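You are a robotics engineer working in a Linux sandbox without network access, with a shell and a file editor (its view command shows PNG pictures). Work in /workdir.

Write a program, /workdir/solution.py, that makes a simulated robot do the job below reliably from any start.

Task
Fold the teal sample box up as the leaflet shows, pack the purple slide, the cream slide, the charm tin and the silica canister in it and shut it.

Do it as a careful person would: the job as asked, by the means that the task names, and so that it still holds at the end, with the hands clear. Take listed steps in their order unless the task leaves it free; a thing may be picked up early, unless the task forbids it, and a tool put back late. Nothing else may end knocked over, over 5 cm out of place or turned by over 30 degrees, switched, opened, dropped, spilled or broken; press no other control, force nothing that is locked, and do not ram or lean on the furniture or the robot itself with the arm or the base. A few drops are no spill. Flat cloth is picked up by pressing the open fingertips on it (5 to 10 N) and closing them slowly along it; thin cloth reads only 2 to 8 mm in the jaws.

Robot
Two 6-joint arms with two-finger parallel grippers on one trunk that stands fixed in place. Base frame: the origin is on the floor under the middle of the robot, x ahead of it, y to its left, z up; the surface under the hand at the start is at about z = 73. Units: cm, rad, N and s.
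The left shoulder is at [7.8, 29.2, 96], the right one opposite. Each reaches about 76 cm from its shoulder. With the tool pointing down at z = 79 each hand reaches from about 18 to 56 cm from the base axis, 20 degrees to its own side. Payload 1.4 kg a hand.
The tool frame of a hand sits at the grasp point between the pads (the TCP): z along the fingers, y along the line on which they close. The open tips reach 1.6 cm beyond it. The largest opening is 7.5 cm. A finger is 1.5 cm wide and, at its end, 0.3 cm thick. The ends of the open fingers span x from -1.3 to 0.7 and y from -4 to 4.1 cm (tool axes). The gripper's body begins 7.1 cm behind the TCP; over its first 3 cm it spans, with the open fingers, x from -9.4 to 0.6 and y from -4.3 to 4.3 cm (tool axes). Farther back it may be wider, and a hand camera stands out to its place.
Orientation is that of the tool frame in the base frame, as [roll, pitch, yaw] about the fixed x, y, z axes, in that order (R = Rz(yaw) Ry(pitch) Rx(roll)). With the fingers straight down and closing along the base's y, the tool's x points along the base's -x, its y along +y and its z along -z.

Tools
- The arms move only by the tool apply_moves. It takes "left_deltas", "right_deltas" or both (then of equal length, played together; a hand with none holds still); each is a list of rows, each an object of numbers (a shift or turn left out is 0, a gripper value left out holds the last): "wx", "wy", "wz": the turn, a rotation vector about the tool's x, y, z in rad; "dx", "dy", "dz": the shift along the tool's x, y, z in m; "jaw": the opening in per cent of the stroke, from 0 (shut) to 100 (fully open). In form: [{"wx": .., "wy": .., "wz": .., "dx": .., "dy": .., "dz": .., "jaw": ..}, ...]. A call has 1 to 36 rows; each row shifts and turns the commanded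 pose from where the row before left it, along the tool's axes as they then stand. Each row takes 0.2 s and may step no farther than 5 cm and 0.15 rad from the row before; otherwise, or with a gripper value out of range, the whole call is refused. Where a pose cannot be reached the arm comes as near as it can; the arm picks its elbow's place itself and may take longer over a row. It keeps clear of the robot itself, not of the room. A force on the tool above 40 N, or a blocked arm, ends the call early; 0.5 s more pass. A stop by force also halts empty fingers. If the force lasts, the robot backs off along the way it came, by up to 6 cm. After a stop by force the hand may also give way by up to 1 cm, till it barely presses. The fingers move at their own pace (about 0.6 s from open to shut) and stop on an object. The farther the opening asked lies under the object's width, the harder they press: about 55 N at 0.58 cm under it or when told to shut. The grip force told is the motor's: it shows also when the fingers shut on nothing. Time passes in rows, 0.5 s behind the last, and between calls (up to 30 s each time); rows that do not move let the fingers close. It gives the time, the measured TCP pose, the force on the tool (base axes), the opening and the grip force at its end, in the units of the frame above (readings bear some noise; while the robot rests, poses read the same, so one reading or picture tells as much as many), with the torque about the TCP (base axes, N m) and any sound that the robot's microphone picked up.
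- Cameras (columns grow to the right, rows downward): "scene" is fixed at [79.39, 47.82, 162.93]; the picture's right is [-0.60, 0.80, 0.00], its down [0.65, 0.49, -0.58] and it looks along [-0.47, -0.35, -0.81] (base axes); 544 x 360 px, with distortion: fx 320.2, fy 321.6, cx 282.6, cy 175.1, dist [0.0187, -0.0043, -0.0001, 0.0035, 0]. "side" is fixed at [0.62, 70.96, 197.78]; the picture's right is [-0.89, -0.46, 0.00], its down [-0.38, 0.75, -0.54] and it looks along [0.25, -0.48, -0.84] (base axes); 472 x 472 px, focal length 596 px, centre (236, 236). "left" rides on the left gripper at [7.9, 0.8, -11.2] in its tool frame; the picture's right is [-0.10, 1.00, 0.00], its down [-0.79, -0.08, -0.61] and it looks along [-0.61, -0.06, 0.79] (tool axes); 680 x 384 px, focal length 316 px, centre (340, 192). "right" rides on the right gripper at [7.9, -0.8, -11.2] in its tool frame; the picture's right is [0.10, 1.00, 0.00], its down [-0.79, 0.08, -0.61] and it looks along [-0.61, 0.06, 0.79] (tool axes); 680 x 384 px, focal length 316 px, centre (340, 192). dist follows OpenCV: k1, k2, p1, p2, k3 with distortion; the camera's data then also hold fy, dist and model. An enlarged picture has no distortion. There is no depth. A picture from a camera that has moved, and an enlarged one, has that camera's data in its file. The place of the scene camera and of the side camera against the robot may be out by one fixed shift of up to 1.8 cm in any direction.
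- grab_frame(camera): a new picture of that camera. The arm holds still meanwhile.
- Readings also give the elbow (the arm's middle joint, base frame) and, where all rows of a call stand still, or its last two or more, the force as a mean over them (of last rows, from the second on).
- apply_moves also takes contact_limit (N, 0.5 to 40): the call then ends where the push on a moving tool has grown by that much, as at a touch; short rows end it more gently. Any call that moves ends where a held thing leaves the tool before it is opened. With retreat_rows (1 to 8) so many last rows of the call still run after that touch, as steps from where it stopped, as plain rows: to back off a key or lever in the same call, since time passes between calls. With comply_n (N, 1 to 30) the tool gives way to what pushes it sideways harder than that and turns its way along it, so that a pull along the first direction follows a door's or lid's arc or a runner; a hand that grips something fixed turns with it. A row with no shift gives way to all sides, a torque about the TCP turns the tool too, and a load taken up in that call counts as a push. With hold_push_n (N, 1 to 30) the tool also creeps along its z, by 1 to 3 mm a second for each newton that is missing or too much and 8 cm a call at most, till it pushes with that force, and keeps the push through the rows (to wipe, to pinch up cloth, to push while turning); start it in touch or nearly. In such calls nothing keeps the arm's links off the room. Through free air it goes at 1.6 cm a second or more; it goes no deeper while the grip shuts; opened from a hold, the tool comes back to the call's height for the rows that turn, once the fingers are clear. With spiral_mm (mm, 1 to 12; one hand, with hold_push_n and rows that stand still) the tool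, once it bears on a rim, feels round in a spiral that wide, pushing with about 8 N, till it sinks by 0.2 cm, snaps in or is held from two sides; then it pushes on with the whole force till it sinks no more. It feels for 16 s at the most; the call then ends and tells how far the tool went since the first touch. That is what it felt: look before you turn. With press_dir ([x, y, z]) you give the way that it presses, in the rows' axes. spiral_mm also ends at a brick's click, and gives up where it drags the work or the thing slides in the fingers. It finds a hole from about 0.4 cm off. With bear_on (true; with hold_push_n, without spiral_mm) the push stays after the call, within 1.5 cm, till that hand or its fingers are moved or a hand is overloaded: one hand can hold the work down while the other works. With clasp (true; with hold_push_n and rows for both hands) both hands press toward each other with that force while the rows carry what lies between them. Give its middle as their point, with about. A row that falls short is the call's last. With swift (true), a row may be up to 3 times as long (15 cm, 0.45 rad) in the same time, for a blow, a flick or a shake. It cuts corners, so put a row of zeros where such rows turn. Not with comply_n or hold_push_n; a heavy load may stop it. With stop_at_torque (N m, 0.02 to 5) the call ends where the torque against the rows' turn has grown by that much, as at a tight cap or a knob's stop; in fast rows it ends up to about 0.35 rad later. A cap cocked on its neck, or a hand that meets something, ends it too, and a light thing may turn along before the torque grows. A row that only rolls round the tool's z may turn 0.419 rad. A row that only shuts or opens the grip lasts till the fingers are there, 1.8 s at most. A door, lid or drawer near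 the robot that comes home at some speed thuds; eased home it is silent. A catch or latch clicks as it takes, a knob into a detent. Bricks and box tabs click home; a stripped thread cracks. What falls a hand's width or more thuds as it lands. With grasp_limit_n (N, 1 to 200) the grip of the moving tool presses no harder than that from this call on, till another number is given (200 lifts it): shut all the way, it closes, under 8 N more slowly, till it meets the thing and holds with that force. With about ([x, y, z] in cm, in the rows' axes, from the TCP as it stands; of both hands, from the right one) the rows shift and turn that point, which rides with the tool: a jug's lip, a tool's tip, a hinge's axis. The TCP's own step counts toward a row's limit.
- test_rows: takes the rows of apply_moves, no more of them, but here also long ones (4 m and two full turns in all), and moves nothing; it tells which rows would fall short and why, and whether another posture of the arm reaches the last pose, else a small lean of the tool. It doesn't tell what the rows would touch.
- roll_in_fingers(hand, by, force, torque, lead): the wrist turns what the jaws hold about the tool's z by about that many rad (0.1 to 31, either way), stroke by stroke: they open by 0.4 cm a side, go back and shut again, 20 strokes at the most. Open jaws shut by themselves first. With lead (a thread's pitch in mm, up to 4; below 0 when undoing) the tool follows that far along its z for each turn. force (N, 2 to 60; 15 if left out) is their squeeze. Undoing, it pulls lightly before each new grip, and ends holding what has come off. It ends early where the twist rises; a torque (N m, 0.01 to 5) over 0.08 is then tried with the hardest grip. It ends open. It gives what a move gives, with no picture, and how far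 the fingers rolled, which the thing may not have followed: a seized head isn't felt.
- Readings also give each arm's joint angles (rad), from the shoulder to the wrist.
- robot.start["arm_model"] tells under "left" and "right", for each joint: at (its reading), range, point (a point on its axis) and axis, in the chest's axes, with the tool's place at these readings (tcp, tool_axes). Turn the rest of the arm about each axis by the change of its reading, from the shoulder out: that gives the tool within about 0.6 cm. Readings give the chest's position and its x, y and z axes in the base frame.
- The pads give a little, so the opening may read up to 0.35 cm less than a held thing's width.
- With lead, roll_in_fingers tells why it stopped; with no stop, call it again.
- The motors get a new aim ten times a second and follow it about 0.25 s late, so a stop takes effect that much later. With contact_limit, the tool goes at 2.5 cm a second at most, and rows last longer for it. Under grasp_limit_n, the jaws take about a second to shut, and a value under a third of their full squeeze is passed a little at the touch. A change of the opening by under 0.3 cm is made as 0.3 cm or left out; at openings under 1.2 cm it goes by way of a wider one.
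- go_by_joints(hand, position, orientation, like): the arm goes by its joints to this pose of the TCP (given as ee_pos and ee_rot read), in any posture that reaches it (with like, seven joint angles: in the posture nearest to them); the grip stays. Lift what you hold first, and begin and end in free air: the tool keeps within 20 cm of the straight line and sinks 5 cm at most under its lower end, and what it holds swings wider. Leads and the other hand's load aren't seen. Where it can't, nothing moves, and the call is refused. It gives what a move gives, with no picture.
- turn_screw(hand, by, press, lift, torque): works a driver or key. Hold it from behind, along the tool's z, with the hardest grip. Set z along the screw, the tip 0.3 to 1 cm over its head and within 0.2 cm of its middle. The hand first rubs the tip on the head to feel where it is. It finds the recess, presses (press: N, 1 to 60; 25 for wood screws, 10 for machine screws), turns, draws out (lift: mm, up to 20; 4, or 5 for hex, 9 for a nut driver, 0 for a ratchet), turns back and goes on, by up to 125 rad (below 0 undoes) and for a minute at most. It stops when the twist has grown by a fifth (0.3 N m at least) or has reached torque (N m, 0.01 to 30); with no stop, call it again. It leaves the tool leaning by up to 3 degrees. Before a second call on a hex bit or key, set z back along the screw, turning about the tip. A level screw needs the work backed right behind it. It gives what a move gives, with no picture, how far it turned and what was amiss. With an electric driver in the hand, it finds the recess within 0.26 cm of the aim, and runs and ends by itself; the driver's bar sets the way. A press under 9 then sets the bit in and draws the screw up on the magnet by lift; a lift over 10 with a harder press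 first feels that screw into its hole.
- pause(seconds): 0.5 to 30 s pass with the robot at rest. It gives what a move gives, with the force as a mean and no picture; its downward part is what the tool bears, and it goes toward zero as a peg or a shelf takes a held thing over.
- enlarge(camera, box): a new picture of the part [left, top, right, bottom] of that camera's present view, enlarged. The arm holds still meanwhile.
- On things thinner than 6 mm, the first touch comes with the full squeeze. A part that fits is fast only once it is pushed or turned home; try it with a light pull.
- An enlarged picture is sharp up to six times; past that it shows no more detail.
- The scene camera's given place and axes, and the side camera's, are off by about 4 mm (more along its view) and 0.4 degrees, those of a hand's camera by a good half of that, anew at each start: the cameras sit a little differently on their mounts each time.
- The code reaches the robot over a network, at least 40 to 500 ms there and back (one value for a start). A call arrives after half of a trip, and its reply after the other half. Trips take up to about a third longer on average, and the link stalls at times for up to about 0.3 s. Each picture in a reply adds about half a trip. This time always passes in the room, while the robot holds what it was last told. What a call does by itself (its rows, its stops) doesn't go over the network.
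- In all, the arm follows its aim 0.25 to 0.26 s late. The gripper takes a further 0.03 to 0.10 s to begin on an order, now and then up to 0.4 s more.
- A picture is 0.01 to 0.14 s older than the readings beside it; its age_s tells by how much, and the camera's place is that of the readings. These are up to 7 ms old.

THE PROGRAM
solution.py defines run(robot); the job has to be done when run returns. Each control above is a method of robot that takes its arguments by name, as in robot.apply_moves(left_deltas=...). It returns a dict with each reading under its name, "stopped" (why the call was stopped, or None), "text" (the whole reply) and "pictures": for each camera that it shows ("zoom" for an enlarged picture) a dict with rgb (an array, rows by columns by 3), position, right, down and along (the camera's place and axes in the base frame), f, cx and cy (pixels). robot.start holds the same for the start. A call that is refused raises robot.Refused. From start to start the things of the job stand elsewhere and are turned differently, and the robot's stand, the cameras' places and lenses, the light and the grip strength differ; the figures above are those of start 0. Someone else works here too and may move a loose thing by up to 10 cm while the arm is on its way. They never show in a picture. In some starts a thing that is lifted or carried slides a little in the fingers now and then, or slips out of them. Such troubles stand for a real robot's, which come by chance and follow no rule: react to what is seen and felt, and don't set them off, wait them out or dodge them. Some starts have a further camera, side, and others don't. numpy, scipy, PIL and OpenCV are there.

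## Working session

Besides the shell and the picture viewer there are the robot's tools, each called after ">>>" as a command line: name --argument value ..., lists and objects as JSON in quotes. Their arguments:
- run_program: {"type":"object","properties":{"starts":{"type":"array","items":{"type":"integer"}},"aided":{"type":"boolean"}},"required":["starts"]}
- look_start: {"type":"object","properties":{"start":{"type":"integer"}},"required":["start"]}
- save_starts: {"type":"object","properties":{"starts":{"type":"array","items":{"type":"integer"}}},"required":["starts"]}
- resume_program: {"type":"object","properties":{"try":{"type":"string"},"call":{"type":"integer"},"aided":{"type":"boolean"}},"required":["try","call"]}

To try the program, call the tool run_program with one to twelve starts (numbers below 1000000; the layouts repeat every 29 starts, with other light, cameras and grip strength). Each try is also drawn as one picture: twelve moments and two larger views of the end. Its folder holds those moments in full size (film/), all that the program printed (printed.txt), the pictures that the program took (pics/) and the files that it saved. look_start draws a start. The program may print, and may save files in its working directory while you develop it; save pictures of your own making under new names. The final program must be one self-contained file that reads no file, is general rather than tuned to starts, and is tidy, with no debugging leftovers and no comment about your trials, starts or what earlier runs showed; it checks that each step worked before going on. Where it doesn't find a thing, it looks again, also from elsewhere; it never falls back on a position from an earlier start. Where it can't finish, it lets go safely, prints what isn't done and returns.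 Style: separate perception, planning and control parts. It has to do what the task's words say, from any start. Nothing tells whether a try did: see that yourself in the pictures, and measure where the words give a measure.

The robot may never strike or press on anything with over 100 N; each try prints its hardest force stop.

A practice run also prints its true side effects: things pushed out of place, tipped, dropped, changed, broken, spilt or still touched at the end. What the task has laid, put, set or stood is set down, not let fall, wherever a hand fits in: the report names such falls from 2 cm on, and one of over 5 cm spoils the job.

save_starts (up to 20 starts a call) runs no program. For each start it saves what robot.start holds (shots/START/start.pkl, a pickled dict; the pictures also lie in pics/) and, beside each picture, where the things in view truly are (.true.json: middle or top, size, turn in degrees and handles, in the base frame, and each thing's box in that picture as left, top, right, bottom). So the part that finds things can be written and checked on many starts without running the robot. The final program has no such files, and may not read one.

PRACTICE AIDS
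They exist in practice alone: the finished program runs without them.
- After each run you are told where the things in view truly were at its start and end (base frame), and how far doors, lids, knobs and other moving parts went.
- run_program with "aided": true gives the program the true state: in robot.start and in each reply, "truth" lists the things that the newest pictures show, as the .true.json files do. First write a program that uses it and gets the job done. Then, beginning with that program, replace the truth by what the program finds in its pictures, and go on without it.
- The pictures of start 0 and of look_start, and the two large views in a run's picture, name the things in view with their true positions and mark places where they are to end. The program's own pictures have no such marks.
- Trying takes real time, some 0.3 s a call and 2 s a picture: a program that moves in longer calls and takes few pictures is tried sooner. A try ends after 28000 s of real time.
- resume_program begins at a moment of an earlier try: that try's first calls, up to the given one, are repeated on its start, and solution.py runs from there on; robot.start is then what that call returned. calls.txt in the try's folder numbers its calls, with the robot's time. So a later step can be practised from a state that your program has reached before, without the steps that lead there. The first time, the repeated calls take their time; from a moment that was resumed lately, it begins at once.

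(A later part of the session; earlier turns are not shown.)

```bash
cd /workdir && cat src/a_geometry.py
```

```text
"""Folds the teal sample box, packs the four samples into it and shuts it.

Parts: geometry (frames, the box, the arms), perception, planning, control and the task itself.
Lengths are in cm, forces in N; angles are in degrees except for joint angles and rotation vectors.
"""
import itertools
import math
from dataclasses import dataclass, replace

import cv2
import numpy as np
from scipy.spatial.transform import Rotation

HANDS = ("left", "right")
TABLE = 73.0
EX, EY, EZ = np.eye(3)


class Unfinished(Exception):
    """A step could not be brought to its end."""


def other(hand):
    return HANDS[1 - HANDS.index(hand)]


# ======================================================================================================
# Geometry: frames
# ======================================================================================================

def unit(v):
    v = np.asarray(v, float)
    return v / np.linalg.norm(v, axis=-1, keepdims=True)


def sin(degrees):
    return np.sin(np.radians(degrees))


def cos(degrees):
    return np.cos(np.radians(degrees))


def wrapped(degrees):
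    return (degrees + 180) % 360 - 180


def turned(vector):
    """Rotation matrix of a rotation vector."""
    return cv2.Rodrigues(np.array(vector, float))[0]


def turn_vector(R):
    return Rotation.from_matrix(R).as_rotvec()


def rotation(axis, degrees):
    return turned(unit(axis) * math.radians(degrees))


def pose(position=(0, 0, 0), R=np.eye(3)):
    T = np.eye(4)
    T[:3, :3], T[:3, 3] = R, position
    return T


def inverse(T):
    return pose(-T[:3, :3].T @ T[:3, 3], T[:3, :3].T)


def moved(T, points):
    return np.asarray(points, float) @ T[:3, :3].T + T[:3, 3]


def swung(point, axis, degrees):
    """The motion that turns things about a line."""
    R = rotation(axis, degrees)
    return pose(point - R @ point, R)


def shifted(T, by):
    return pose(T[:3, 3] + by, T[:3, :3])


def between(A, B, share):
    turn = turn_vector(A[:3, :3].T @ B[:3, :3])
    return pose(A[:3, 3] + (B[:3, 3] - A[:3, 3]) * share, A[:3, :3] @ turned(turn * share))


def gap(A, B):
    """Distance and angle (rad) between two poses."""
    return np.linalg.norm(B[:3, 3] - A[:3, 3]), np.linalg.norm(turn_vector(A[:3, :3].T @ B[:3, :3]))


def flat_pose(x, y, yaw):
    return pose((x, y, TABLE), rotation(EZ, yaw))


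def heading(v):
    return math.degrees(math.atan2(v[1], v[0]))


def toward(degrees):
    return np.array([cos(degrees), sin(degrees), 0.0])


def tool_axes(z, x):
    """Orientation with the fingers along z and the camera's side as near to x as can be."""
    z = unit(z)
    x = unit(x - z * (z @ x))
    return np.stack([x, np.cross(z, x), z], 1)


def tool_pose(point, R, at):
    """Pose of the tool whose own point `at` lies on `point`."""
    return pose(point - R @ at, R)


# ======================================================================================================
# Geometry: the box. Its frame lies under the middle of the base, x along the front wall, y to the lid.
# ======================================================================================================

CARD = 0.25
WALL = 5.9
HALF_LENGTH, HALF_WIDTH = 10.65, 7.65


@dataclass
class Panel:
    """A panel of the flat blank; it folds up about `axis` through `hinge`, which lie on its parent."""
    parent: str
    hinge: tuple
    axis: tuple
    outline: np.ndarray


def blank_panels():
    def symmetric(*half):
        return np.array([*half, *((-x, y) for x, y in reversed(half))])

    def mirrored(points, sx, sy=1):
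        return (np.array(points) * (sx, sy))[::sx * sy]

    panels = {
        "base": Panel("", (0, 0), (0, 0), symmetric((10.65, -7.65), (10.65, 7.65))),
        "front": Panel("base", (0, -7.65), (-1, 0), symmetric((10.75, -13.575), (10.75, -8.2), (10.65, -7.65))),
        "top": Panel("front", (0, -13.575), (-1, 0), symmetric((10.38, -14.225), (10.38, -13.575))),
        "inner": Panel("top", (0, -14.225), (-1, 0), symmetric(
            (4.15, -19.83), (4.35, -20.1), (7.35, -20.1), (7.55, -19.83), (10.08, -19.83), (10.38, -14.225))),
        "back": Panel("base", (0, 7.65), (1, 0), symmetric((10.65, 7.65), (10.65, 13.575))),
        "lid": Panel("back", (0, 13.575), (1, 0), symmetric((10.21, 13.575), (10.21, 27.87))),
        "flap": Panel("lid", (0, 27.87), (1, 0), symmetric((9.7, 27.87), (8.45, 32.87))),
    }
    side = [(10.65, -7.33), (16.56, -7.33), (16.56, 7.33), (10.65, 7.33)]
    ear = [(10.93, 7.33), (16.38, 7.33), (16.38, 11.3), (15.38, 13.27), (10.93, 13.27)]
    wing = [(10.21, 14.25), (11.2, 14.45), (12.2, 15.1), (13.2, 16.25), (14.2, 17.8), (15.22, 19.8),
            (15.22, 25.2), (10.21, 27.2)]
    for s, sign in ((1, "+"), (-1, "-")):
        panels["side" + sign] = Panel("base", (10.65 * s, 0), (0, -s), mirrored(side, s))
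        panels["front ear" + sign] = Panel("side" + sign, (13.65 * s, -7.33), (-1, 0), mirrored(ear, s, -1))
        panels["back ear" + sign] = Panel("side" + sign, (13.65 * s, 7.33), (1, 0), mirrored(ear, s))
        panels["wing" + sign] = Panel("lid", (10.21 * s, 22.0), (0, -s), mirrored(wing, s))
    return panels


PANELS = blank_panels()
CREASES = [name for name in PANELS if name != "base"]


def creases_under(name):
    """The creases that move a panel, its own first."""
    return [] if name == "base" else [name] + creases_under(PANELS[name].parent)


def edge_samples(outline, step):
    """Points along a polygon, and the direction of the edge at each."""
    points, directions = [], []
    for a, b in zip(outline, np.roll(outline, -1, 0)):
        count = int(np.linalg.norm(b - a) / step)
        points += [a + (b - a) * (i + 0.5) / count for i in range(count)]
        directions += [unit(b - a)] * count
    return np.array(points), np.array(directions)


def surface_samples(outline):
    low, high = outline.min(0), outline.max(0)
    grid = itertools.product(np.arange(low[0] + 1, high[0], 1.8), np.arange(low[1] + 1, high[1], 1.8))
    contour = outline.astype(np.float32)
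    inside = [p for p in grid if cv2.pointPolygonTest(contour, p, False) > 0]
    return np.vstack([outline, edge_samples(outline, 0.8)[0], np.reshape(inside, (-1, 2))])


def lifted(points, z):
    return np.c_[points, np.full(len(points), z)]


SURFACES = {name: lifted(surface_samples(panel.outline), CARD / 2) for name, panel in PANELS.items()}


class Box:
    """The box at one moment: where it lies and how far each crease is folded."""

    def __init__(self, place, angles=None):
        self.place = place
        self.angles = {name: 0.0 for name in CREASES} | (angles or {})
        self.frames = {"base": place}
        for name in CREASES:
            panel = PANELS[name]
            fold = swung(np.array([*panel.hinge, CARD / 2]), (*panel.axis, 0), self.angles[name])
            self.frames[name] = self.frames[panel.parent] @ fold

    def folded(self, angles):
        return Box(self.place, self.angles | angles)

    def point(self, x, y, z=0.0, on="base"):
        return moved(self.frames[on], (x, y, z))

    def direction(self, v, on="base"):
        return self.frames[on][:3, :3] @ v

    def crease(self, name):
        """A point on a crease and its axis."""
        panel = PANELS[name]
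        return self.point(*panel.hinge, CARD / 2, panel.parent), self.direction((*panel.axis, 0), panel.parent)

    def cloud(self, without=()):
        return np.vstack([moved(self.frames[name], SURFACES[name]) for name in PANELS if name not in without])


# ======================================================================================================
# Geometry: the arms
# ======================================================================================================

FINGER_TIP = 1.6
FULL_OPENING = 7.5


def about(axis, angles):
    """Rotation matrices about the x, y or z axis (0, 1, 2) for an array of angles (rad)."""
    R = np.zeros(np.shape(angles) + (3, 3))
    i, j = (axis + 1) % 3, (axis + 2) % 3
    R[..., axis, axis] = 1
    R[..., i, i] = R[..., j, j] = np.cos(angles)
    R[..., j, i] = np.sin(angles)
    R[..., i, j] = -np.sin(angles)
    return R


class Kinematics:
    """An arm in closed form: a swivel, three pitch joints in one plane, a wrist yaw and a roll.

    Joint values count from the stretched, level arm. All methods take arrays of joints or poses too.
    """

    def __init__(self, start, hand):
        model = start["arm_model"][hand]
        used = [i for i, (low, high) in enumerate(model["range"]) if high > low]
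        chest = pose(start["chest position"], np.array(start["chest axes"]).T)
        points = moved(chest, np.array(model["point"])[used])
        axes = unit(np.array(model["axis"])[used] @ chest[:3, :3].T)
        tool = chest @ pose(model["tcp"], Rotation.from_matrix(np.array(model["tool_axes"]).T).as_matrix())

        wrist = points[5] + axes[5] * ((points[4] - points[5]) @ axes[5])
        self.foot = points[0] * (1, 1, 0)
        swivel = math.radians(heading(wrist - self.foot))
        plane = (np.array([*points[1:4], wrist]) - self.foot) @ about(2, swivel)
        self.shoulder = plane[0] * (1, 0, 1)
        links = np.diff(plane, axis=0)
        self.lengths = np.hypot(links[:, 0], links[:, 2])
        pitches = np.arctan2(-links[:, 2], links[:, 0])
        R = about(2, swivel) @ about(1, pitches[2])
        fingers = tool[:3, 2] @ R
        yaw = math.atan2(fingers[1], fingers[0])
        self.flange = inverse(pose(wrist, R @ about(2, yaw))) @ tool

        joints = np.array([swivel, *np.diff(pitches, prepend=0), yaw, 0])
        signs = np.sign((self.chain(joints)[2] * axes).sum(1))
        travel = np.array(model["range"])[used] - np.array(model["at"])[used, None]
        self.low, self.high = np.sort(joints[:, None] + signs[:, None] * travel, axis=1).T

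    def chain(self, q):
        """The tool's pose, a point on each joint's axis, and the axes."""
        swivel = about(2, q[..., 0])
        points = [self.foot + 0 * swivel[..., 0], self.foot + swivel @ self.shoulder]
        for length, pitch in zip(self.lengths, np.moveaxis(np.cumsum(q[..., 1:4], -1), -1, 0)):
            link = swivel @ about(1, pitch)
            points.append(points[-1] + length * link[..., 0])
        T = np.zeros(q.shape[:-1] + (4, 4))
        T[..., :3, :3] = link @ about(2, q[..., 4]) @ about(0, q[..., 5])
        T[..., :3, 3], T[..., 3, 3] = points[-1], 1
        axes = [swivel[..., 2], *[swivel[..., 1]] * 3, link[..., 2], T[..., :3, 0]]
        return T @ self.flange, np.stack(points + points[-1:], -2), np.stack(axes, -2)

    def tool(self, q):
        return self.chain(q)[0]

    def solve(self, T):
        """Joints for a pose, and the margin (rad) to the nearest limit: below zero it is out of reach."""
        T = T @ inverse(self.flange)
        wrist = T[..., :3, 3] - self.foot
        swivel = np.arctan2(wrist[..., 1], wrist[..., 0])
        R = about(2, -swivel) @ T[..., :3, :3]
        pitch = np.arctan2(-R[..., 2, 0], R[..., 0, 0])
        yaw = np.arcsin(np.clip(R[..., 1, 0], -1, 1))
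        rest = about(2, -yaw) @ about(1, -pitch) @ R
        roll = np.arctan2(rest[..., 2, 1], rest[..., 1, 1])
        upper, fore, hand = self.lengths
        out = np.hypot(wrist[..., 0], wrist[..., 1]) - self.shoulder[0] - hand * np.cos(pitch)
        up = wrist[..., 2] - self.shoulder[2] + hand * np.sin(pitch)
        span = np.hypot(out, up)
        elbow = np.arccos(np.clip((span ** 2 - upper ** 2 - fore ** 2) / (2 * upper * fore), -1, 1))
        shoulder = np.arctan2(-up, out) - np.arctan2(fore * np.sin(elbow), upper + fore * np.cos(elbow))
        q = np.stack([swivel, shoulder, elbow, pitch - shoulder - elbow, yaw, roll], -1)
        middle = (self.low + self.high) / 2
        q = (q - middle + np.pi) % (2 * np.pi) - np.pi + middle
        margin = np.minimum(q - self.low, self.high - q).min(-1)
        return q, np.minimum(margin, (upper + fore - 0.5 - span) / 8)

    def jacobian(self, q, point):
        """Motion of a point that rides on the tool (3 rows) and turn of the tool (3 rows), per joint."""
        _, points, axes = self.chain(q)
        return np.vstack([np.cross(axes, point - points).T, axes.T])

    def torques(self, q, point, force):
        """Joint torques (N m) of a force at a point that rides on the tool."""
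        return self.jacobian(q, point)[:3].T @ force / 100
```

```bash
cd /workdir && cat dev/base.py dev/xp.py dev/see.py dev/all.py dev/mont.py mk.sh
```

```text
import numpy as np, pickle, math, cv2
from scipy.spatial.transform import Rotation as Rot
from PIL import Image
def pose(r,h):
    T=np.eye(4); T[:3,:3]=Rot.from_euler('xyz',r[h+'_ee_rot']).as_matrix(); T[:3,3]=r[h+'_ee_pos']; return T
def mk(p=(0,0,0),R=None):
    T=np.eye(4); T[:3,3]=p
    if R is not None: T[:3,:3]=R
    return T
def rv(axis,deg):
    a=np.array(axis,float); return Rot.from_rotvec(a/np.linalg.norm(a)*math.radians(deg)).as_matrix()
def unit(v):
    v=np.array(v,float); return v/np.linalg.norm(v)
def frame(z,x):
    z=unit(z); x=np.array(x,float); x=unit(x-z*(x@z)); return np.stack([x,np.cross(z,x),z],1)
def interp(A,B,s):
    w=Rot.from_matrix(A[:3,:3].T@B[:3,:3]).as_rotvec()
    return mk(A[:3,3]+(B[:3,3]-A[:3,3])*s,A[:3,:3]@Rot.from_rotvec(w*s).as_matrix())
def nsteps(A,B,step,turn):
    w=Rot.from_matrix(A[:3,:3].T@B[:3,:3]).magnitude()
    return max(1,math.ceil(np.linalg.norm(B[:3,3]-A[:3,3])/step-1e-6),math.ceil(w/turn-1e-6))
def row(P,Q):
    D=np.linalg.inv(P)@Q; w=Rot.from_matrix(D[:3,:3]).as_rotvec(); d=D[:3,3]/100
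    return {k:float(v) for k,v in zip(('dx','dy','dz','wx','wy','wz'),(*d,*w))}
DOWN=np.diag([-1.,1,-1])
class Bot:
    def __init__(s,robot):
        s.robot=robot; s.r=robot.start; s.cmd={h:pose(s.r,h) for h in('left','right')}; s.log=[]; s.n=0
    def note(s,tag,r):
        s.n+=1
        s.log.append(dict(tag=tag,n=s.n,cmd={h:c.copy() for h,c in s.cmd.items()},r={k:v for k,v in r.items() if k!='pictures'},
            pics={c:{k:v for k,v in p.items() if k!='rgb'} for c,p in r.get('pictures',{}).items()}))
    def save(s): pickle.dump(s.log,open('log.pkl','wb'))
    def go(s,left=None,right=None,step=3.0,turn=0.12,jaw=None,tag='go',still=0,**kw):
        goals={h:(g if isinstance(g,list) else [g]) for h,g in(('left',left),('right',right)) if g is not None}
        paths={}
        for h,gs in goals.items():
            P=s.cmd[h]; out=[]
            for G in gs:
                n=nsteps(P,G,step,turn); out+=[interp(P,G,(i+1)/n) for i in range(n)]; P=G
            paths[h]=out+[P]*still
        n=max(len(p) for p in paths.values())
        for h in paths: paths[h]+=[paths[h][-1]]*(n-len(paths[h]))
        for a in range(0,n,36):
            args={}
            for h,p in paths.items():
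                seq=[s.cmd[h]]+p[a:a+36]
                rows=[row(x,y) for x,y in zip(seq,seq[1:])]
                if jaw is not None and a==0: rows[0]['jaw']=float(jaw[h] if isinstance(jaw,dict) else jaw)
                args[h+'_deltas']=rows; s.cmd[h]=seq[-1]
            s.r=s.robot.apply_moves(**args,**kw); s.note(tag,s.r)
            if 'out of reach' in s.r['text']: print('!!',tag,[l for l in s.r['text'].split('\n') if 'out of reach' in l][0][:200])
            if s.r['stopped'] or 'out of reach' in s.r['text']:
                for h in paths: s.cmd[h]=pose(s.r,h)
                break
        return s.r
    def grab(s,cam,tag=''):
        r=s.robot.grab_frame(camera=cam); s.note('grab '+tag,r); p=r['pictures'][cam]
        if tag: pickle.dump((p,r.get('truth'),{k:v for k,v in s.r.items() if k!='pictures'}),open(f'{tag}.pkl','wb'))
        return p
    def zoom(s,cam,box,tag=''):
        r=s.robot.enlarge(camera=cam,box=[int(v) for v in box]); s.note('zoom '+tag,r); p=r['pictures']['zoom']
        if tag: pickle.dump((p,r.get('truth'),{k:v for k,v in s.r.items() if k!='pictures'}),open(f'{tag}.pkl','wb'))
        return p
def project(p,X):
    X=np.atleast_2d(X)-p['position']; z=X@p['along']; x=X@p['right']/z; y=X@p['down']/z
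    if 'dist' in p:
        k1,k2,p1,p2,k3=p['dist']; r2=x*x+y*y; k=1+k1*r2+k2*r2**2+k3*r2**3
        x,y=x*k+2*p1*x*y+p2*(r2+2*x*x),y*k+p1*(r2+2*y*y)+2*p2*x*y
    return np.stack([p['f']*x+p['cx'],p.get('fy',p['f'])*y+p['cy']],1)
def boxaround(p,X,rad):
    u,v=project(p,X)[0]; d=(np.array(X)-p['position'])@p['along']; h=rad*p['f']/d
    H,W=p['rgb'].shape[:2]; w=h*W/H
    return [max(0,u-w),max(0,v-h),min(W,u+w),min(H,v+h)]
def truth(r):
    return {t['name'].replace('teal sample box','').strip() or 'box':t for t in r.get('truth') or []}
def boxT(r):
    t=truth(r)['box']; return mk([t['centre'][0],t['centre'][1],73.0],rv([0,0,1],t['yaw']))
SH={'right side':'RS','left side':'LS','right front ear':'RFE','left front ear':'LFE','right back ear':'RBE','left back ear':'LBE','front wall':'FW','wall top':'WT','inner wall':'IW','back wall':'BW','lid':'LID','lid flap':'FLAP','right lid wing':'RW','left lid wing':'LW'}
def angs(r):
    t=truth(r); b=t.get('box')
    return (f"box{b['centre']} {b['yaw']} t{b['tilt']} " if b else '')+' '.join(f"{SH[k]}={t[k]['now']:.0f}" for k in SH if k in t and (abs(t[k]['now'])>0.5))
def f1(v): return '['+' '.join(f'{x:.2f}' for x in v)+']'
DQ={4:{'left':[-1.06,1.15,-1.6,2.8,-0.97,1.74],'right':[0.82,1.07,-1.22,0.18,2.35,-1.38]},27:{'left':[0.18,1.57,-1.49,0.9,0.72,1.94],'right':[-0.75,1.96,-2.05,2.6,-0.24,-1.62]}}
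KE=1/(1/KP+np.radians([0,0.05,0.1,0.6,0.6,0.3]))
class X(Bot):
    def setup(s,st,B):
        s.K={h:Kin(s.robot.start,h) for h in('left','right')}; s.dq={h:np.radians(v) for h,v in DQ[st].items()}; s.B=B; s.Bi=np.linalg.inv(B); s.q={h:joints(s.r,h) for h in s.K}
    def T(s,h,p,R,at=(0,0,1.6),F=(0,0,0),fat=None):
        """tool point `at` at box point p"""
        R=s.B[:3,:3]@R; G=mk(s.B[:3,:3]@np.array(p,float)+s.B[:3,3]-R@np.array(at,float),R); K=s.K[h]
        q,e=K.ik(G,s.q[h])
        if e>0.1: print('!! ik',h,e.round(2),f1(G[:3,3]))
        s.q[h]=q; F=s.B[:3,:3]@np.array(F,float); r=R@np.array(at if fat is None else fat,float)
        tau=K.jac(q)[1].T@np.r_[F,np.cross(r,F)]/100
        return K.fk(q-s.dq[h]+tau/KE)
    def true(s,h): return s.Bi@s.K[h].fk(joints(s.r,h)+s.dq[h])
    def say(s,tag,h,keys=None):
        if s.r['stopped']: tag+=' STOP'
        r=s.r; M=s.true(h); w=r[h+'_gripper_width']; t=truth(r)
        tips=[M[:3,3]+M[:3,:3]@[0,sg*w/2,1.6] for sg in(1,-1)]
        print(tag,f1(tips[0]),f1(tips[1]),'w',w,'g',r[h+'_grasp_force'],'F',np.round(s.Bi[:3,:3]@r.get(h+'_mean force',r[h+'_ft_force']),0),angs(r)[3:].replace(', 73.1',''))
def _samples(step=0.5):
    P=[];D=[];I=[]
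    for i,(n,(_,_,_,poly)) in enumerate(PANELS.items()):
        poly=np.array(poly,float)
        for a,b in zip(poly,np.roll(poly,-1,0)):
            L=np.linalg.norm(b-a); k=int(L/step)
            for t in (np.arange(k)+0.5)/max(k,1):
                P.append(a+(b-a)*t); D.append((b-a)/L); I.append(i)
    return np.array(P),np.array(D),np.array(I)
SP,SD,SI=_samples()
NAMES=list(PANELS)
MOVES=np.array([[h in lineage(n) for h in HINGES] for n in NAMES])
class View:
    """a picture with its camera; T maps camera axes (right, down, along) to the base frame"""
    def __init__(s,p):
        s.rgb=p['rgb']; s.f,s.cx,s.cy=p['f'],p['cx'],p['cy']
        if 'dist' in p:
            Km=np.array([[p['f'],0,p['cx']-.5],[0,p['fy'],p['cy']-.5],[0,0,1]]); Kn=Km.copy(); Kn[1,1]=p['f']
            s.rgb=cv2.undistort(s.rgb,Km,np.array(p['dist'],float),None,Kn)
        s.T=mk(p['position'],Rot.from_matrix(np.stack([p['right'],p['down'],p['along']],1)).as_matrix()); s.T0=s.T.copy()
        c=s.rgb.astype(np.float32); s.teal=cv2.GaussianBlur(np.minimum(c[...,1],c[...,2]*1.15)-c[...,0],(0,0),0.7)
        s.H,s.W=s.teal.shape; s.hidden=np.zeros((s.H,s.W),np.uint8)
    def cam(s,X): return (np.asarray(X,float)-s.T[:3,3])@s.T[:3,:3]
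    def px(s,X):
        C=s.cam(X); return C[...,:2]/np.maximum(C[...,2:],0.5)*s.f+[s.cx-.5,s.cy-.5]
    def ray(s,uv):
        uv=np.asarray(uv,float); return np.concatenate([(uv-[s.cx-.5,s.cy-.5])/s.f,np.ones(uv.shape[:-1]+(1,))],-1)@s.T[:3,:3].T
    def onplane(s,uv,z):
        d=s.ray(uv); return s.T[:3,3]+d*((z-s.T[2,3])/d[...,2:])
    def fill(s,img,X,val=1):
        C=s.cam(X); out=[]
        for a,b in zip(C,np.roll(C,-1,0)):
            if a[2]>=1: out.append(a)
            if (a[2]>=1)!=(b[2]>=1): out.append(a+(b-a)*(1-a[2])/(b[2]-a[2]))
        if len(out)>2:
            C=np.array(out); uv=C[:,:2]/C[:,2:]*s.f+[s.cx-.5,s.cy-.5]
            cv2.fillPoly(img,[np.round(uv*8).astype(np.int32)],val,cv2.LINE_8,3)
def look(img,uv): return cv2.remap(img,uv[...,0].astype(np.float32),uv[...,1].astype(np.float32),cv2.INTER_LINEAR,borderMode=cv2.BORDER_REPLICATE)
def outline(v,B,ang):
    """points of the model's silhouette: world points, panel index, pixel, outward pixel normal"""
    F=panel_frames(ang); mask=np.zeros((v.H,v.W),np.uint8); X=np.zeros((len(SP),3)); D=X.copy(); O=X.copy()
    for i,n in enumerate(NAMES):
        T=B@F[n]; z=CARD if (v.T[:3,3]-T[:3,3])@T[:3,2]>CARD/2 else 0
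        poly=np.array(PANELS[n][3],float); v.fill(mask,xf(T,np.c_[poly,np.full(len(poly),z)]))
        m=SI==i; X[m]=xf(T,np.c_[SP[m],np.full(m.sum(),z)]); D[m]=SD[m]@T[:3,:2].T; O[m]=np.c_[SD[m,1],-SD[m,0]]@T[:3,:2].T
    uv=v.px(X); t=v.px(X+0.05*D)-uv; n=np.c_[t[:,1],-t[:,0]]/(np.linalg.norm(t,axis=1)[:,None]+1e-9)
    n*=np.sign(((v.px(X+0.05*O)-uv)*n).sum(1))[:,None]
    ok=(v.cam(X)[:,2]>3)&(uv>4).all(1)&(uv<[v.W-5,v.H-5]).all(1)
    prof=look(mask,uv[:,None]+n[:,None]*np.array([-2.5,2,3.5,5])[None,:,None])
    ok&=(prof[:,0]>0)&(prof[:,1:].max(1)==0)&(look(v.hidden,uv[None])[0]==0)
    return X[ok],SI[ok],uv[ok],n[ok]
def edge_offsets(v,uv,n,reach):
    """signed distance along n to the best teal-to-other step, and its strength"""
    if not len(uv): return np.zeros(0),np.zeros(0)
    t=np.arange(-reach-3,reach+3.01,0.5); pts=uv[:,None]+n[:,None]*t[None,:,None]
    p=look(v.teal,pts); hid=look(v.hidden,pts)>0
    g=p[:,2:-6]-p[:,6:-2]; inner=p[:,:-8]; outer=p[:,8:]; tc=t[4:-4]
    g=np.where((inner>12)&(outer<0.5*inner)&~hid[:,8:],g,0)
    k=np.argmax(g*(1-0.5*np.abs(tc)/reach),1).clip(1,len(tc)-2); r=np.arange(len(k))
    a,b,c=g[r,k-1],g[r,k],g[r,k+1]
    return tc[k]+0.5*np.clip(0.5*(a-c)/np.minimum(a-2*b+c,-1e-6),-1,1),b
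def fit(views,B,ang,free=(),sig_box=None,sig_cam=None,reaches=(12,8,5,3,3),sig_ang=20):
    """Gauss-Newton fit of box pose, hinge angles and camera poses to the teal silhouette."""
    B=B.copy(); ang=dict(ang); nh=len(free); N=3+nh+6*len(views); hi=[HINGES.index(h) for h in free]
    sig=np.r_[(sig_box[0],sig_box[0],math.radians(sig_box[1])) if sig_box else [1e-5]*3,[math.radians(sig_ang)]*nh]
    for i in range(len(views)):
        c=sig_cam[i] if sig_cam and sig_cam[i] else (1e-5,1e-5); sig=np.r_[sig,[c[0]]*3,[math.radians(c[1])]*3]
    tot=np.zeros(N)
    for reach in reaches:
        F=panel_frames(ang); Js=[];rs=[]; seen=0; info=[]
        for i,v in enumerate(views):
            X,I,uv,n=outline(v,B,ang); d,g=edge_offsets(v,uv,n,reach); seen+=len(X); ok=g>8
            info.append((X,I,uv,n,d,ok))
            X,I,n,d=X[ok],I[ok],n[ok],d[ok]; C=v.cam(X)
            G=(np.c_[n,-(n*C[:,:2]).sum(1)/C[:,2]]*(v.f/C[:,2:]))@v.T[:3,:3].T
            J=np.zeros((len(X),N)); J[:,:2]=G[:,:2]; J[:,2]=np.cross(X-B[:3,3],G)[:,2]
            for k,h in enumerate(free):
                par,p,a,_=PANELS[h]; T=B@F[par]
                J[:,3+k]=(np.cross(X-xf(T,[*p,CARD/2]),G)@(T[:3,:2]@a))*MOVES[I,hi[k]]
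            o=3+nh+6*i; J[:,o:o+3]=-G; J[:,o+3:o+6]=-np.cross(X-v.T[:3,3],G)
            Js.append(J); rs.append(d)
        J=np.vstack(Js)*sig; r=np.concatenate(rs); x=np.zeros(N); sc=max(0.5,reach/5)
        for it in range(6):
            e=r-J@x; w=1/(1+(e/(sc*(2 if it<2 else 1)))**2)/(3*sc*sc*4)
            Hs=J.T@(J*w[:,None])+np.eye(N); x=np.linalg.solve(Hs,J.T@(w*r)-tot)
        tot+=x; x=x*sig
        B=mk(B[:3,3]+[x[0],x[1],0],cv2.Rodrigues(np.array([0,0,x[2]]))[0]@B[:3,:3])
        for k,h in enumerate(free): ang[h]=ang.get(h,0)+math.degrees(x[3+k])
        for i,v in enumerate(views):
            o=3+nh+6*i; v.T=mk(v.T[:3,3]+x[o:o+3],cv2.Rodrigues(x[o+3:o+6].copy())[0]@v.T[:3,:3])
    return dict(B=B,ang=ang,good=int((np.abs(e)<1).sum()),seen=seen,rms=float(np.sqrt(np.mean(np.minimum(e**2,1)))) if len(e) else 9,cov=np.linalg.inv(Hs)*np.outer(sig,sig),info=info)
def hide_own(v,width):
    """masks the hand's own fingers; uses the camera's mount in the tool frame"""
    keep=v.T; v.T=v.mount
    for sg in(1,-1):
        y=sg*width/2
        P=np.array([(x,y+sg*t,z) for x,t,z in[(0.3,-.1,1.7),(-1.2,-.1,1.7),(0.3,.4,1.7),(-1.2,.4,1.7),(0.6,-.1,-7),(0.6,2.7,-6),(0.6,2.7,-8),(-9,2.7,-7),(-9,-.1,-7)]])
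        cv2.fillConvexPoly(v.hidden,cv2.convexHull(v.px(P).astype(np.int32)),1)
    P=np.array([(x,y,z) for x in(0.8,-9) for y in(-5.5,5.5) for z in(-6.6,-10)])
    cv2.fillConvexPoly(v.hidden,cv2.convexHull(v.px(P).astype(np.int32)),1)
    v.hidden=cv2.dilate(v.hidden,np.ones((7,7),np.uint8)); v.T=keep
def draw(v,B,ang,info=None,k=1):
    im=cv2.resize(v.rgb,None,fx=k,fy=k,interpolation=cv2.INTER_CUBIC); F=panel_frames(ang)
    for c in cv2.findContours(v.hidden,cv2.RETR_LIST,cv2.CHAIN_APPROX_SIMPLE)[0]: cv2.polylines(im,[c*k],True,(90,90,255),1)
    for n in NAMES:
        T=B@F[n]; z=CARD if (v.T[:3,3]-T[:3,3])@T[:3,2]>CARD/2 else 0
        poly=np.array(PANELS[n][3],float); X=xf(T,np.c_[poly,np.full(len(poly),z)])
        for a,b in zip(X,np.roll(X,-1,0)):
            if v.cam(a)[2]>2 and v.cam(b)[2]>2:
                cv2.line(im,*[tuple(int(t) for t in np.round(((v.px(q)+.5)*k-.5)*8)) for q in(a,b)],(255,255,0),1,cv2.LINE_AA,3)
    if info:
        X,I,uv,n,d,ok=info
        for u,dd,o,nn in zip(uv,d,ok,n):
            cv2.circle(im,tuple(int(t) for t in (u+nn*dd*o+.5)*k),2,(255,0,0) if not o or abs(dd)>1 else (255,255,255),-1)
    return im
import sys
for _f in('base','kin','model','see'): exec(open(f'/workdir/dev/{_f}.py').read())
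np.set_printoptions(precision=2,suppress=True,linewidth=200)
def grid(ims,cols,w=None,out='/workdir/tmp/a.png'):
    w=w or ims[0].shape[1]; ims=[cv2.resize(m,(w,int(m.shape[0]*w/m.shape[1])),interpolation=cv2.INTER_AREA) for m in ims]
    h=max(m.shape[0] for m in ims); W=np.zeros((h*((len(ims)+cols-1)//cols),w*cols,3),np.uint8)
    for i,m in enumerate(ims): W[h*(i//cols):h*(i//cols)+m.shape[0],w*(i%cols):w*(i%cols+1)]=m
    Image.fromarray(W).save(out)
import sys,pickle,glob
from PIL import Image,ImageDraw
def load(f):
    if f.endswith('.pkl'): return Image.fromarray(pickle.load(open(f,'rb'))[0]['rgb'])
    return Image.open(f).convert('RGB')
cols=int(sys.argv[1]); w=int(sys.argv[2]); fs=sys.argv[3:]
ims=[load(f) for f in fs]; ims=[m.resize((w,int(m.height*w/m.width)),Image.LANCZOS) for m in ims]
rows=[ims[i:i+cols] for i in range(0,len(ims),cols)]
W=Image.new('RGB',(w*cols,sum(max(m.height for m in r) for r in rows))); y=0;k=0
for r in rows:
    for i,m in enumerate(r):
        W.paste(m,(i*w,y)); ImageDraw.Draw(W).text((i*w+3,y+3),fs[k].split('/')[-1][:-4],fill=(255,255,0)); k+=1
    y+=max(m.height for m in r)
W.save('/workdir/tmp/a.png')
#!/bin/bash
cd /workdir; cat "$@" > solution.py; python3 -m py_compile solution.py
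```

```bash
cd /workdir && cat dev/x4.py dev/x5.py dev/x6.py dev/kin.py dev/model.py; cat tmp/c4.py; ls shots/4 shots/4/pics; cat shots/4/pics/*scene*.true.json | head -c 5000
```

```text
def run(robot):
    b=X(robot); b.setup(4,mk([41.2,5.8,73.0],rv([0,0,1],-179))); h='right'
    b.go(left=mk([25,50,96],DOWN))
    R0=rv([-1,0,0],15)@frame([0,0,-1],[0,1,0])   # tool y = +X
    def P(w,a,z=0.25,P=0,x=10.0,share=0): return b.T(h,[x,-2,z],rv([0,-1,0],a)@R0,at=(0.3,-w/2,1.6),F=(0,0,-P),fat=(0.3,-w/2+share*w,1.6))
    b.go(right=P(7.5,0,3),jaw=100,still=2); b.grab('scene'); b.say('above',h)
    b.go(right=[P(7.5,-2,0.3),P(7.5,-2,0.25,6,share=.5),P(7.5,-2,0.25,12,share=.5)],step=1,still=2); b.say('both',h)
    b.go(right=P(7.5,-2,0.25,20,share=.2),step=.5,still=2); b.say('press',h)
    b.go(right=P(6.6,-2,0.25,20,share=.2),jaw=0,still=8,grasp_limit_n=7); b.say('close',h)
    for a in (-2,0,2,5,8,11,14,18,22,26,30,35,40):
        if b.r['stopped']: break
        b.go(right=P(6.6,a,0.25,20),still=1,turn=0.03); b.say(f'rot{a}',h)
    b.grab(h,'a1'); b.grab('scene','a2')
    b.go(right=b.cmd[h],jaw=100,still=3); b.say('open',h)
    b.save()
def run(robot):
    b=X(robot); b.setup(4,mk([41.2,5.8,73.0],rv([0,0,1],-179))); h='right'
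    R0=rv([-1,0,0],28)@frame([0,0,-1],[0,1,0]); RHO=42
    def S(w,a,z=0.25,P=0,x=10.0,share=0): return b.T(h,[x,0,z],rv([0,-1,0],a)@R0,at=(0.3,-w/2,1.6),F=(0,0,-P),fat=(0.3,-w/2+share*w,1.6))
    ang=lambda: truth(b.r)['right side']['now']
    b.go(left=mk([30,40,96],DOWN),right=S(7.5,0,3),jaw={'left':0,'right':100},still=2); b.grab('scene')
    b.go(right=[S(7.5,-2,0.3),S(7.5,-2,0.25,6,share=.5),S(7.5,-2,0.25,12,share=.5),S(7.5,-2,0.25,18,share=.2)],step=1,still=2)
    b.go(right=S(6.6,-2,0.25,18,share=.2),jaw=0,still=10,grasp_limit_n=7); b.say('close',h)
    b.go(right=[S(6.2,a,0.25,18) for a in(-2,0,2,5)],still=1,turn=0.02); b.say('rot5',h)
    b.go(right=[S(6.0,a,0.25,18) for a in(10,20,30,RHO)],still=1,turn=0.04); b.say('rot',h)
    for k in range(5):
        b.go(right=[S(7,RHO,0.25,10),S(7.5,RHO,1)],jaw=100,still=2); b.say('  open',h); th=ang()
        w=5.9*math.cos(math.radians(th))+0.7
        b.go(right=[S(7.5,3,1),S(min(7.5,w+1),3,1)],jaw=min(100,(w+1)/.075),still=1)
        if th>55: break
        b.go(right=[S(w+1,3,0.25,6),S(w+1,3,0.25,16)],step=1,still=1)
        b.go(right=S(w,3,0.25,16),jaw=0,still=10); b.say('close',h)
        b.go(right=[S(w,a,0.25,16) for a in(10,20,30,RHO)],still=1,turn=0.06); b.say('rot',h)
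    def G(a): return b.T(h,[10.65,0,0.12],rv([0,-1,0],a)@R0,at=(0.3,0,2.2))
    for a in(0,20,30,40):
        b.go(right=G(0),still=1); b.go(right=G(0),jaw=0,still=8,grasp_limit_n=15)
        b.go(right=G(a),still=2); b.say(f'g{a}',h)
        if a==30: b.r=robot.pause(seconds=20); b.say('wait',h)
        b.go(right=G(max(0,a-24))); b.go(right=G(max(0,a-24)),jaw=70,still=3); b.say('  open',h)
    b.r=robot.pause(seconds=20); b.say('wait',h)
    b.grab(h,'a1'); b.grab('scene','a2')
    b.save()
def run(robot):
    st=pickle.load(open('/workdir/shots/4/start.pkl','rb')); st.pop('pictures'); 
    r=robot.pause(seconds=0.5); robot.start.update(r); robot.start['arm_model']=st['arm_model']
    b=X(robot); b.setup(4,mk([41.5,9.1,73.0],rv([0,0,1],-179))); h='right'
    R0=rv([-1,0,0],28)@frame([0,0,-1],[0,1,0])
    def G(a,z=0,F=0): return b.T(h,[10.65,0,0.25+z],rv([0,-1,0],a)@R0,at=(0.3,-1.0,1.6),F=(0,0,-F))
    b.go(right=G(0,1),jaw=100); b.grab('scene')
    b.go(right=G(0,0.3),jaw=30,still=4,grasp_limit_n=200); b.say('g',h)
    for a in(10,20,30,42):
        b.go(right=G(a,0.3),still=3); b.say(f'g{a}',h)
    for i in range(8):
        b.r=robot.pause(seconds=30); b.say('wait',h)
    for a in(30,20,10,0):
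        b.go(right=G(a,0.3),still=3); b.say(f'g{a}',h)
    b.go(right=G(0,0.3),jaw=100,still=3); b.say('open',h)
    for i in range(2):
        b.r=robot.pause(seconds=30); b.say('wait',h)
class Kin:
    def __init__(s,start,h):
        m=start['arm_model'][h]; k=[0,1,3,4,5,6]
        A=np.array(start['chest axes']).T; o=np.array(start['chest position'])
        s.q0=np.array(m['at'])[k]; s.lim=np.array(m['range'])[k]
        s.pt=np.array(m['point'])[k]@A.T+o; ax=np.array(m['axis'])[k]@A.T; s.ax=ax/np.linalg.norm(ax,axis=1)[:,None]
        s.T0=mk(A@np.array(m['tcp'])+o,Rot.from_matrix(A@np.array(m['tool_axes']).T).as_matrix())
        s.K=[np.array([[0,-a[2],a[1]],[a[2],0,-a[0]],[-a[1],a[0],0]]) for a in s.ax]; s.K2=[k@k for k in s.K]
    def chain(s,q):
        R=np.eye(3); t=np.zeros(3); P=np.empty((6,3)); A=np.empty((6,3))
        for i in range(6):
            P[i]=R@s.pt[i]+t; A[i]=R@s.ax[i]; d=q[i]-s.q0[i]
            Ri=np.eye(3)+math.sin(d)*s.K[i]+(1-math.cos(d))*s.K2[i]
            t=t+R@(s.pt[i]-Ri@s.pt[i]); R=R@Ri
        return mk(t,R)@s.T0,P,A
    def fk(s,q): return s.chain(q)[0]
    def jac(s,q):
        T,P,A=s.chain(q); return T,np.vstack([np.cross(A,T[:3,3]-P).T,A.T])
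    def ik(s,G,q=None,it=40):
        q=np.array(s.q0 if q is None else q,float)
        for i in range(it):
            T,J=s.jac(q); e=np.r_[G[:3,3]-T[:3,3],20*cv2.Rodrigues(G[:3,:3]@T[:3,:3].T)[0].ravel()]
            if np.linalg.norm(e)<0.02: break
            J=J*np.array([1,1,1,20,20,20])[:,None]
            dq=np.linalg.solve(J.T@J+1.0*np.eye(6),J.T@e); dq*=min(1,0.4/np.abs(dq).max())
            q=np.clip(q+dq,s.lim[:,0],s.lim[:,1])
        return q,np.linalg.norm(e)
def joints(r,h): return np.array(r[h+'_joint angles'])[[0,1,3,4,5,6]]
KP=np.array([80,80,80,10,10,10.])
def loaded(kin,T,F,q=None,at=(0,0,1.6)):
    """command that leaves the tool at T while it pushes with F at the tool point `at`"""
    q,e=kin.ik(T,q)
    if e>0.1: print('!! ik',e.round(2),f1(T[:3,3]))
    if F is None or not np.any(F): return T
    _,J=kin.jac(q); r=T[:3,:3]@np.array(at)
    tau=J.T@np.r_[F,np.cross(r,F)]/100
    return kin.fk(q+tau/KP)@np.linalg.inv(kin.fk(q))@T
CARD=0.25
def _sym(half): return half+[(-x,y) for x,y in half[::-1]]
def _panels():
    out={'base':(None,None,None,_sym([(10.65,-7.65),(10.65,7.65)])),
     'front':('base',(0,-7.65),(-1,0),_sym([(10.75,-13.575),(10.75,-8.2),(10.65,-7.65)])),
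     'top':('front',(0,-13.575),(-1,0),_sym([(10.38,-14.225),(10.38,-13.575)])),
     'inner':('top',(0,-14.225),(-1,0),_sym([(4.15,-19.83),(4.35,-20.1),(7.35,-20.1),(7.55,-19.83),(10.08,-19.83),(10.38,-14.225)])),
     'back':('base',(0,7.65),(1,0),_sym([(10.65,7.65),(10.65,13.575)])),
     'lid':('back',(0,13.575),(1,0),_sym([(10.21,13.575),(10.21,27.87)])),
     'flap':('lid',(0,27.87),(1,0),_sym([(9.7,27.87),(8.45,32.87)]))}
    for s,n in((1,'+'),(-1,'-')):
        def m(p,sy=1):
            p=[(s*x,sy*y) for x,y in p]; return p[::s*sy]
        ear=[(10.93,7.33),(16.38,7.33),(16.38,11.3),(15.38,13.27),(10.93,13.27)]
        out['side'+n]=('base',(10.65*s,0),(0,-s),m([(10.65,-7.33),(16.56,-7.33),(16.56,7.33),(10.65,7.33)]))
        out['fear'+n]=('side'+n,(0,-7.33),(-1,0),m(ear,-1))
        out['bear'+n]=('side'+n,(0,7.33),(1,0),m(ear))
        out['wing'+n]=('lid',(10.21*s,0),(0,-s),m([(10.21,14.25),(11.2,14.45),(12.2,15.1),(13.2,16.25),(14.2,17.8),(15.22,19.8),(15.22,25.2),(10.21,27.2)]))
    return out
PANELS=_panels()
HINGES=[n for n in PANELS if n!='base']
TRUE={'front':'front wall','top':'wall top','inner':'inner wall','back':'back wall','lid':'lid','flap':'lid flap','side+':'right side','side-':'left side','fear+':'right front ear','fear-':'left front ear','bear+':'right back ear','bear-':'left back ear','wing+':'right lid wing','wing-':'left lid wing'}
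def panel_frames(ang):
    F={'base':np.eye(4)}
    for n in HINGES:
        par,p,a,_=PANELS[n]; p=np.array([*p,CARD/2]); R=cv2.Rodrigues(np.array([*a,0.])*math.radians(ang.get(n,0)))[0]
        F[n]=F[par]@mk(p-R@p,R)
    return F
def lineage(n): return [] if n=='base' else [n]+lineage(PANELS[n][0])
def xf(T,P): return np.asarray(P,float)@T[:3,:3].T+T[:3,3]
exec(open('/workdir/dev/all.py').read())
from scipy.optimize import least_squares
out=pickle.load(open('tmp/cal.pkl','rb'))
def ex(x): return mk(x[:3],cv2.Rodrigues(np.radians(x[3:6]))[0])
for s,h in((4,'left'),(27,'right')):
    st=pickle.load(open(f'shots/{s}/start.pkl','rb'))
    K=Kin(st,h); D=[d for d in out[s] if d[0]==h and d[4]>0.93*d[5] and d[4]>60]
    def grav(q):
        T,P,A=K.chain(q); pts=[((P[1]+P[2])/2,1.5,1),((P[2]+P[3])/2,1.0,2),(P[4],0.5,3),(P[5],0.4,4),(xf(T,[-4.4,0,-9]),0.7,5)]
        return np.array([sum(m*9.8*np.cross(p-P[j],[0,0,-1])@A[j]/100 for p,m,k in pts if k>=j) for j in range(6)])
    G={id(d):grav(d[1]) for d in D}; qm=np.mean([d[1] for d in D],0)
    def res(x,use,raw=False):
        R=[]; x=x.reshape(-1,6)
        for d in D:
            _,q,M,Tt,_,_,cov,mount,_,Tc,_=d; g=G[id(d)]
            dq=x[0].copy()
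            if 'g' in use: dq+=x[2]*g
            if 's' in use: dq+=x[3]*np.tanh(g/0.05)
            if 'k' in use: dq+=x[4]*(q-qm)
            T=K.fk(q+np.radians(dq))@np.linalg.inv(K.fk(q))@M@ex(x[1]*[.1,.1,.1,.1,.1,.1])
            if 'b' in use: T=ex(x[5]*.2)@T
            C=T@mount
            e=np.r_[Tc[:3,3]-C[:3,3],Rot.from_matrix(Tc[:3,:3]@C[:3,:3].T).as_rotvec()]
            R.append(np.r_[Tt[:3,3]-T[:3,3],np.degrees(e[3:])] if raw else np.linalg.solve(np.linalg.cholesky(cov+np.diag([.03**2]*3+[.001**2]*3)),e))
        return np.array(R) if raw else np.r_[np.ravel(R),x.ravel()/4]
    for use in('g',):
        r=least_squares(res,np.zeros(36),args=(use,),loss='cauchy',f_scale=1.5); e=res(r.x,use,True); x=r.x.reshape(-1,6)
        print(s,h,use,'chi',round(np.sqrt(2*r.cost/len(D)/6),2),'rms',np.sqrt((e**2).mean(0)),'dq',x[0],*[f'{c}{x[i]}' for c,i in(('g',2),('s',3),('k',4),('b',5)) if c in use])
        for d,ee in zip(D,e): print('  ',ee,d[4],d[5],'q',d[1])
shots/4:
pics
start.pkl

shots/4/pics:
000_left.json
000_left.png
000_left.true.json
000_right.json
000_right.png
000_right.true.json
000_scene.json
000_scene.png
000_scene.true.json
000_side.json
000_side.png
000_side.true.json
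{"time_s": 0.0, "things": [{"name": "teal sample box", "centre": [41.2, 5.8, 73.1], "size": [21.3, 15.3, 0.3], "yaw": -179.0, "tilt": 0, "foot_top_z": [73.0, 73.3], "box": [188, 145, 303, 215]}, {"name": "purple slide", "centre": [29.1, 44.7, 75.2], "size": [5.3, 13.4, 4.4], "yaw": -108.0, "tilt": 0, "foot_top_z": [73.0, 77.4], "box": [134, 99, 165, 118]}, {"name": "teal sample box inside", "top": [41.2, 5.6, 73.3], "size": [18.6, 11.6], "yaw": -179.0}, {"name": "cream slide", "centre": [52.5, 45.4, 75.2], "size": [5.3, 13.4, 4.4], "yaw": 34.0, "tilt": 0, "foot_top_z": [73.0, 77.4]}, {"name": "charm tin", "centre": [26.9, -25.5, 74.1], "size": [3.5, 3.5, 2.2], "yaw": 13.0, "tilt": 0, "foot_top_z": [73.0, 75.2], "box": [244, 292, 265, 316]}, {"name": "silica canister", "centre": [43.0, -36.8, 74.5], "size": [2.4, 2.4, 3.0], "yaw": 57.0, "tilt": 0, "foot_top_z": [73.0, 76.0], "box": [366, 299, 382, 321]}, {"name": "teal sample box inner wall", "centre": [41.0, 22.9, 73.1], "handles": [[40.9, 25.0, 73.1]], "moves": "turns", "axis": [1.0, 0.01, 0.0], "pivot": [41.0, 20.0, 73.1], "now": -0.0, "shut_open": [90.0, 0.0], "box": [171, 122, 254, 159]}, {"name": "teal sample box right front ear", "centre": [27.5, 15.8, 73.1], "handles": [[27.9, 18.1, 73.1]], "moves": "turns", "axis": [1.0, 0.01, 0.0], "pivot": [27.4, 12.9, 73.1], "now": -0.0, "shut_open": [90.0, 0.0], "box": [159, 162, 188, 183]}, {"name": "teal sample box wall top", "centre": [41.0, 19.7, 73.1], "moves": "turns", "axis": [1.0, 0.01, 0.0], "pivot": [41.0, 19.3, 73.1], "now": -0.0, "shut_open": [90.0, 0.0], "box": [179, 132, 256, 160]}, {"name": "teal sample box front wall", "centre": [41.1, 16.4, 73.1], "moves": "turns", "axis": [1.0, 0.01, 0.0], "pivot": [41.1, 13.4, 73.1], "now": -0.0, "shut_open": [90.0, 0.0], "box":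 [178, 133, 269, 174]}, {"name": "teal sample box right side", "centre": [27.6, 5.6, 73.1], "moves": "turns", "axis": [-0.01, 1.0, 0.0], "pivot": [30.6, 5.6, 73.1], "now": 0.0, "shut_open": [90.0, 0.0], "box": [164, 175, 217, 225]}, {"name": "teal sample box right back ear", "centre": [27.8, -4.7, 73.1], "handles": [[28.2, -6.9, 73.1]], "moves": "turns", "axis": [-1.0, -0.01, 0.0], "pivot": [27.7, -1.7, 73.1], "now": 0.0, "shut_open": [90.0, 0.0], "box": [191, 214, 228, 242]}, {"name": "teal sample box right lid wing", "centre": [29.1, -15.5, 73.1], "handles": [[27.1, -17.0, 73.1]], "moves": "turns", "axis": [-0.01, 1.0, 0.0], "pivot": [31.3, -15.1, 73.1], "now": 0.0, "shut_open": [90.0, 0.0], "box": [223, 234, 267, 285]}, {"name": "teal sample box left front ear", "centre": [54.7, 16.2, 73.1], "handles": [[53.5, 18.5, 73.1]], "moves": "turns", "axis": [1.0, 0.01, 0.0], "pivot": [54.8, 13.3, 73.1], "now": -0.0, "shut_open": [90.0, 0.0], "box": [259, 128, 289, 146]}, {"name": "teal sample box back wall", "centre": [41.4, -4.8, 73.1], "moves": "turns", "axis": [-1.0, -0.01, 0.0], "pivot": [41.3, -1.9, 73.1], "now": -0.0, "shut_open": [90.0, 0.0], "box": [218, 179, 319, 234]}, {"name": "teal sample box lid", "centre": [41.5, -14.9, 73.1], "moves": "turns", "axis": [-1.0, -0.01, 0.0], "pivot": [41.4, -7.8, 73.1], "now": -0.0, "shut_open": [90.0, 0.0], "box": [233, 195, 360, 283]}]}
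```

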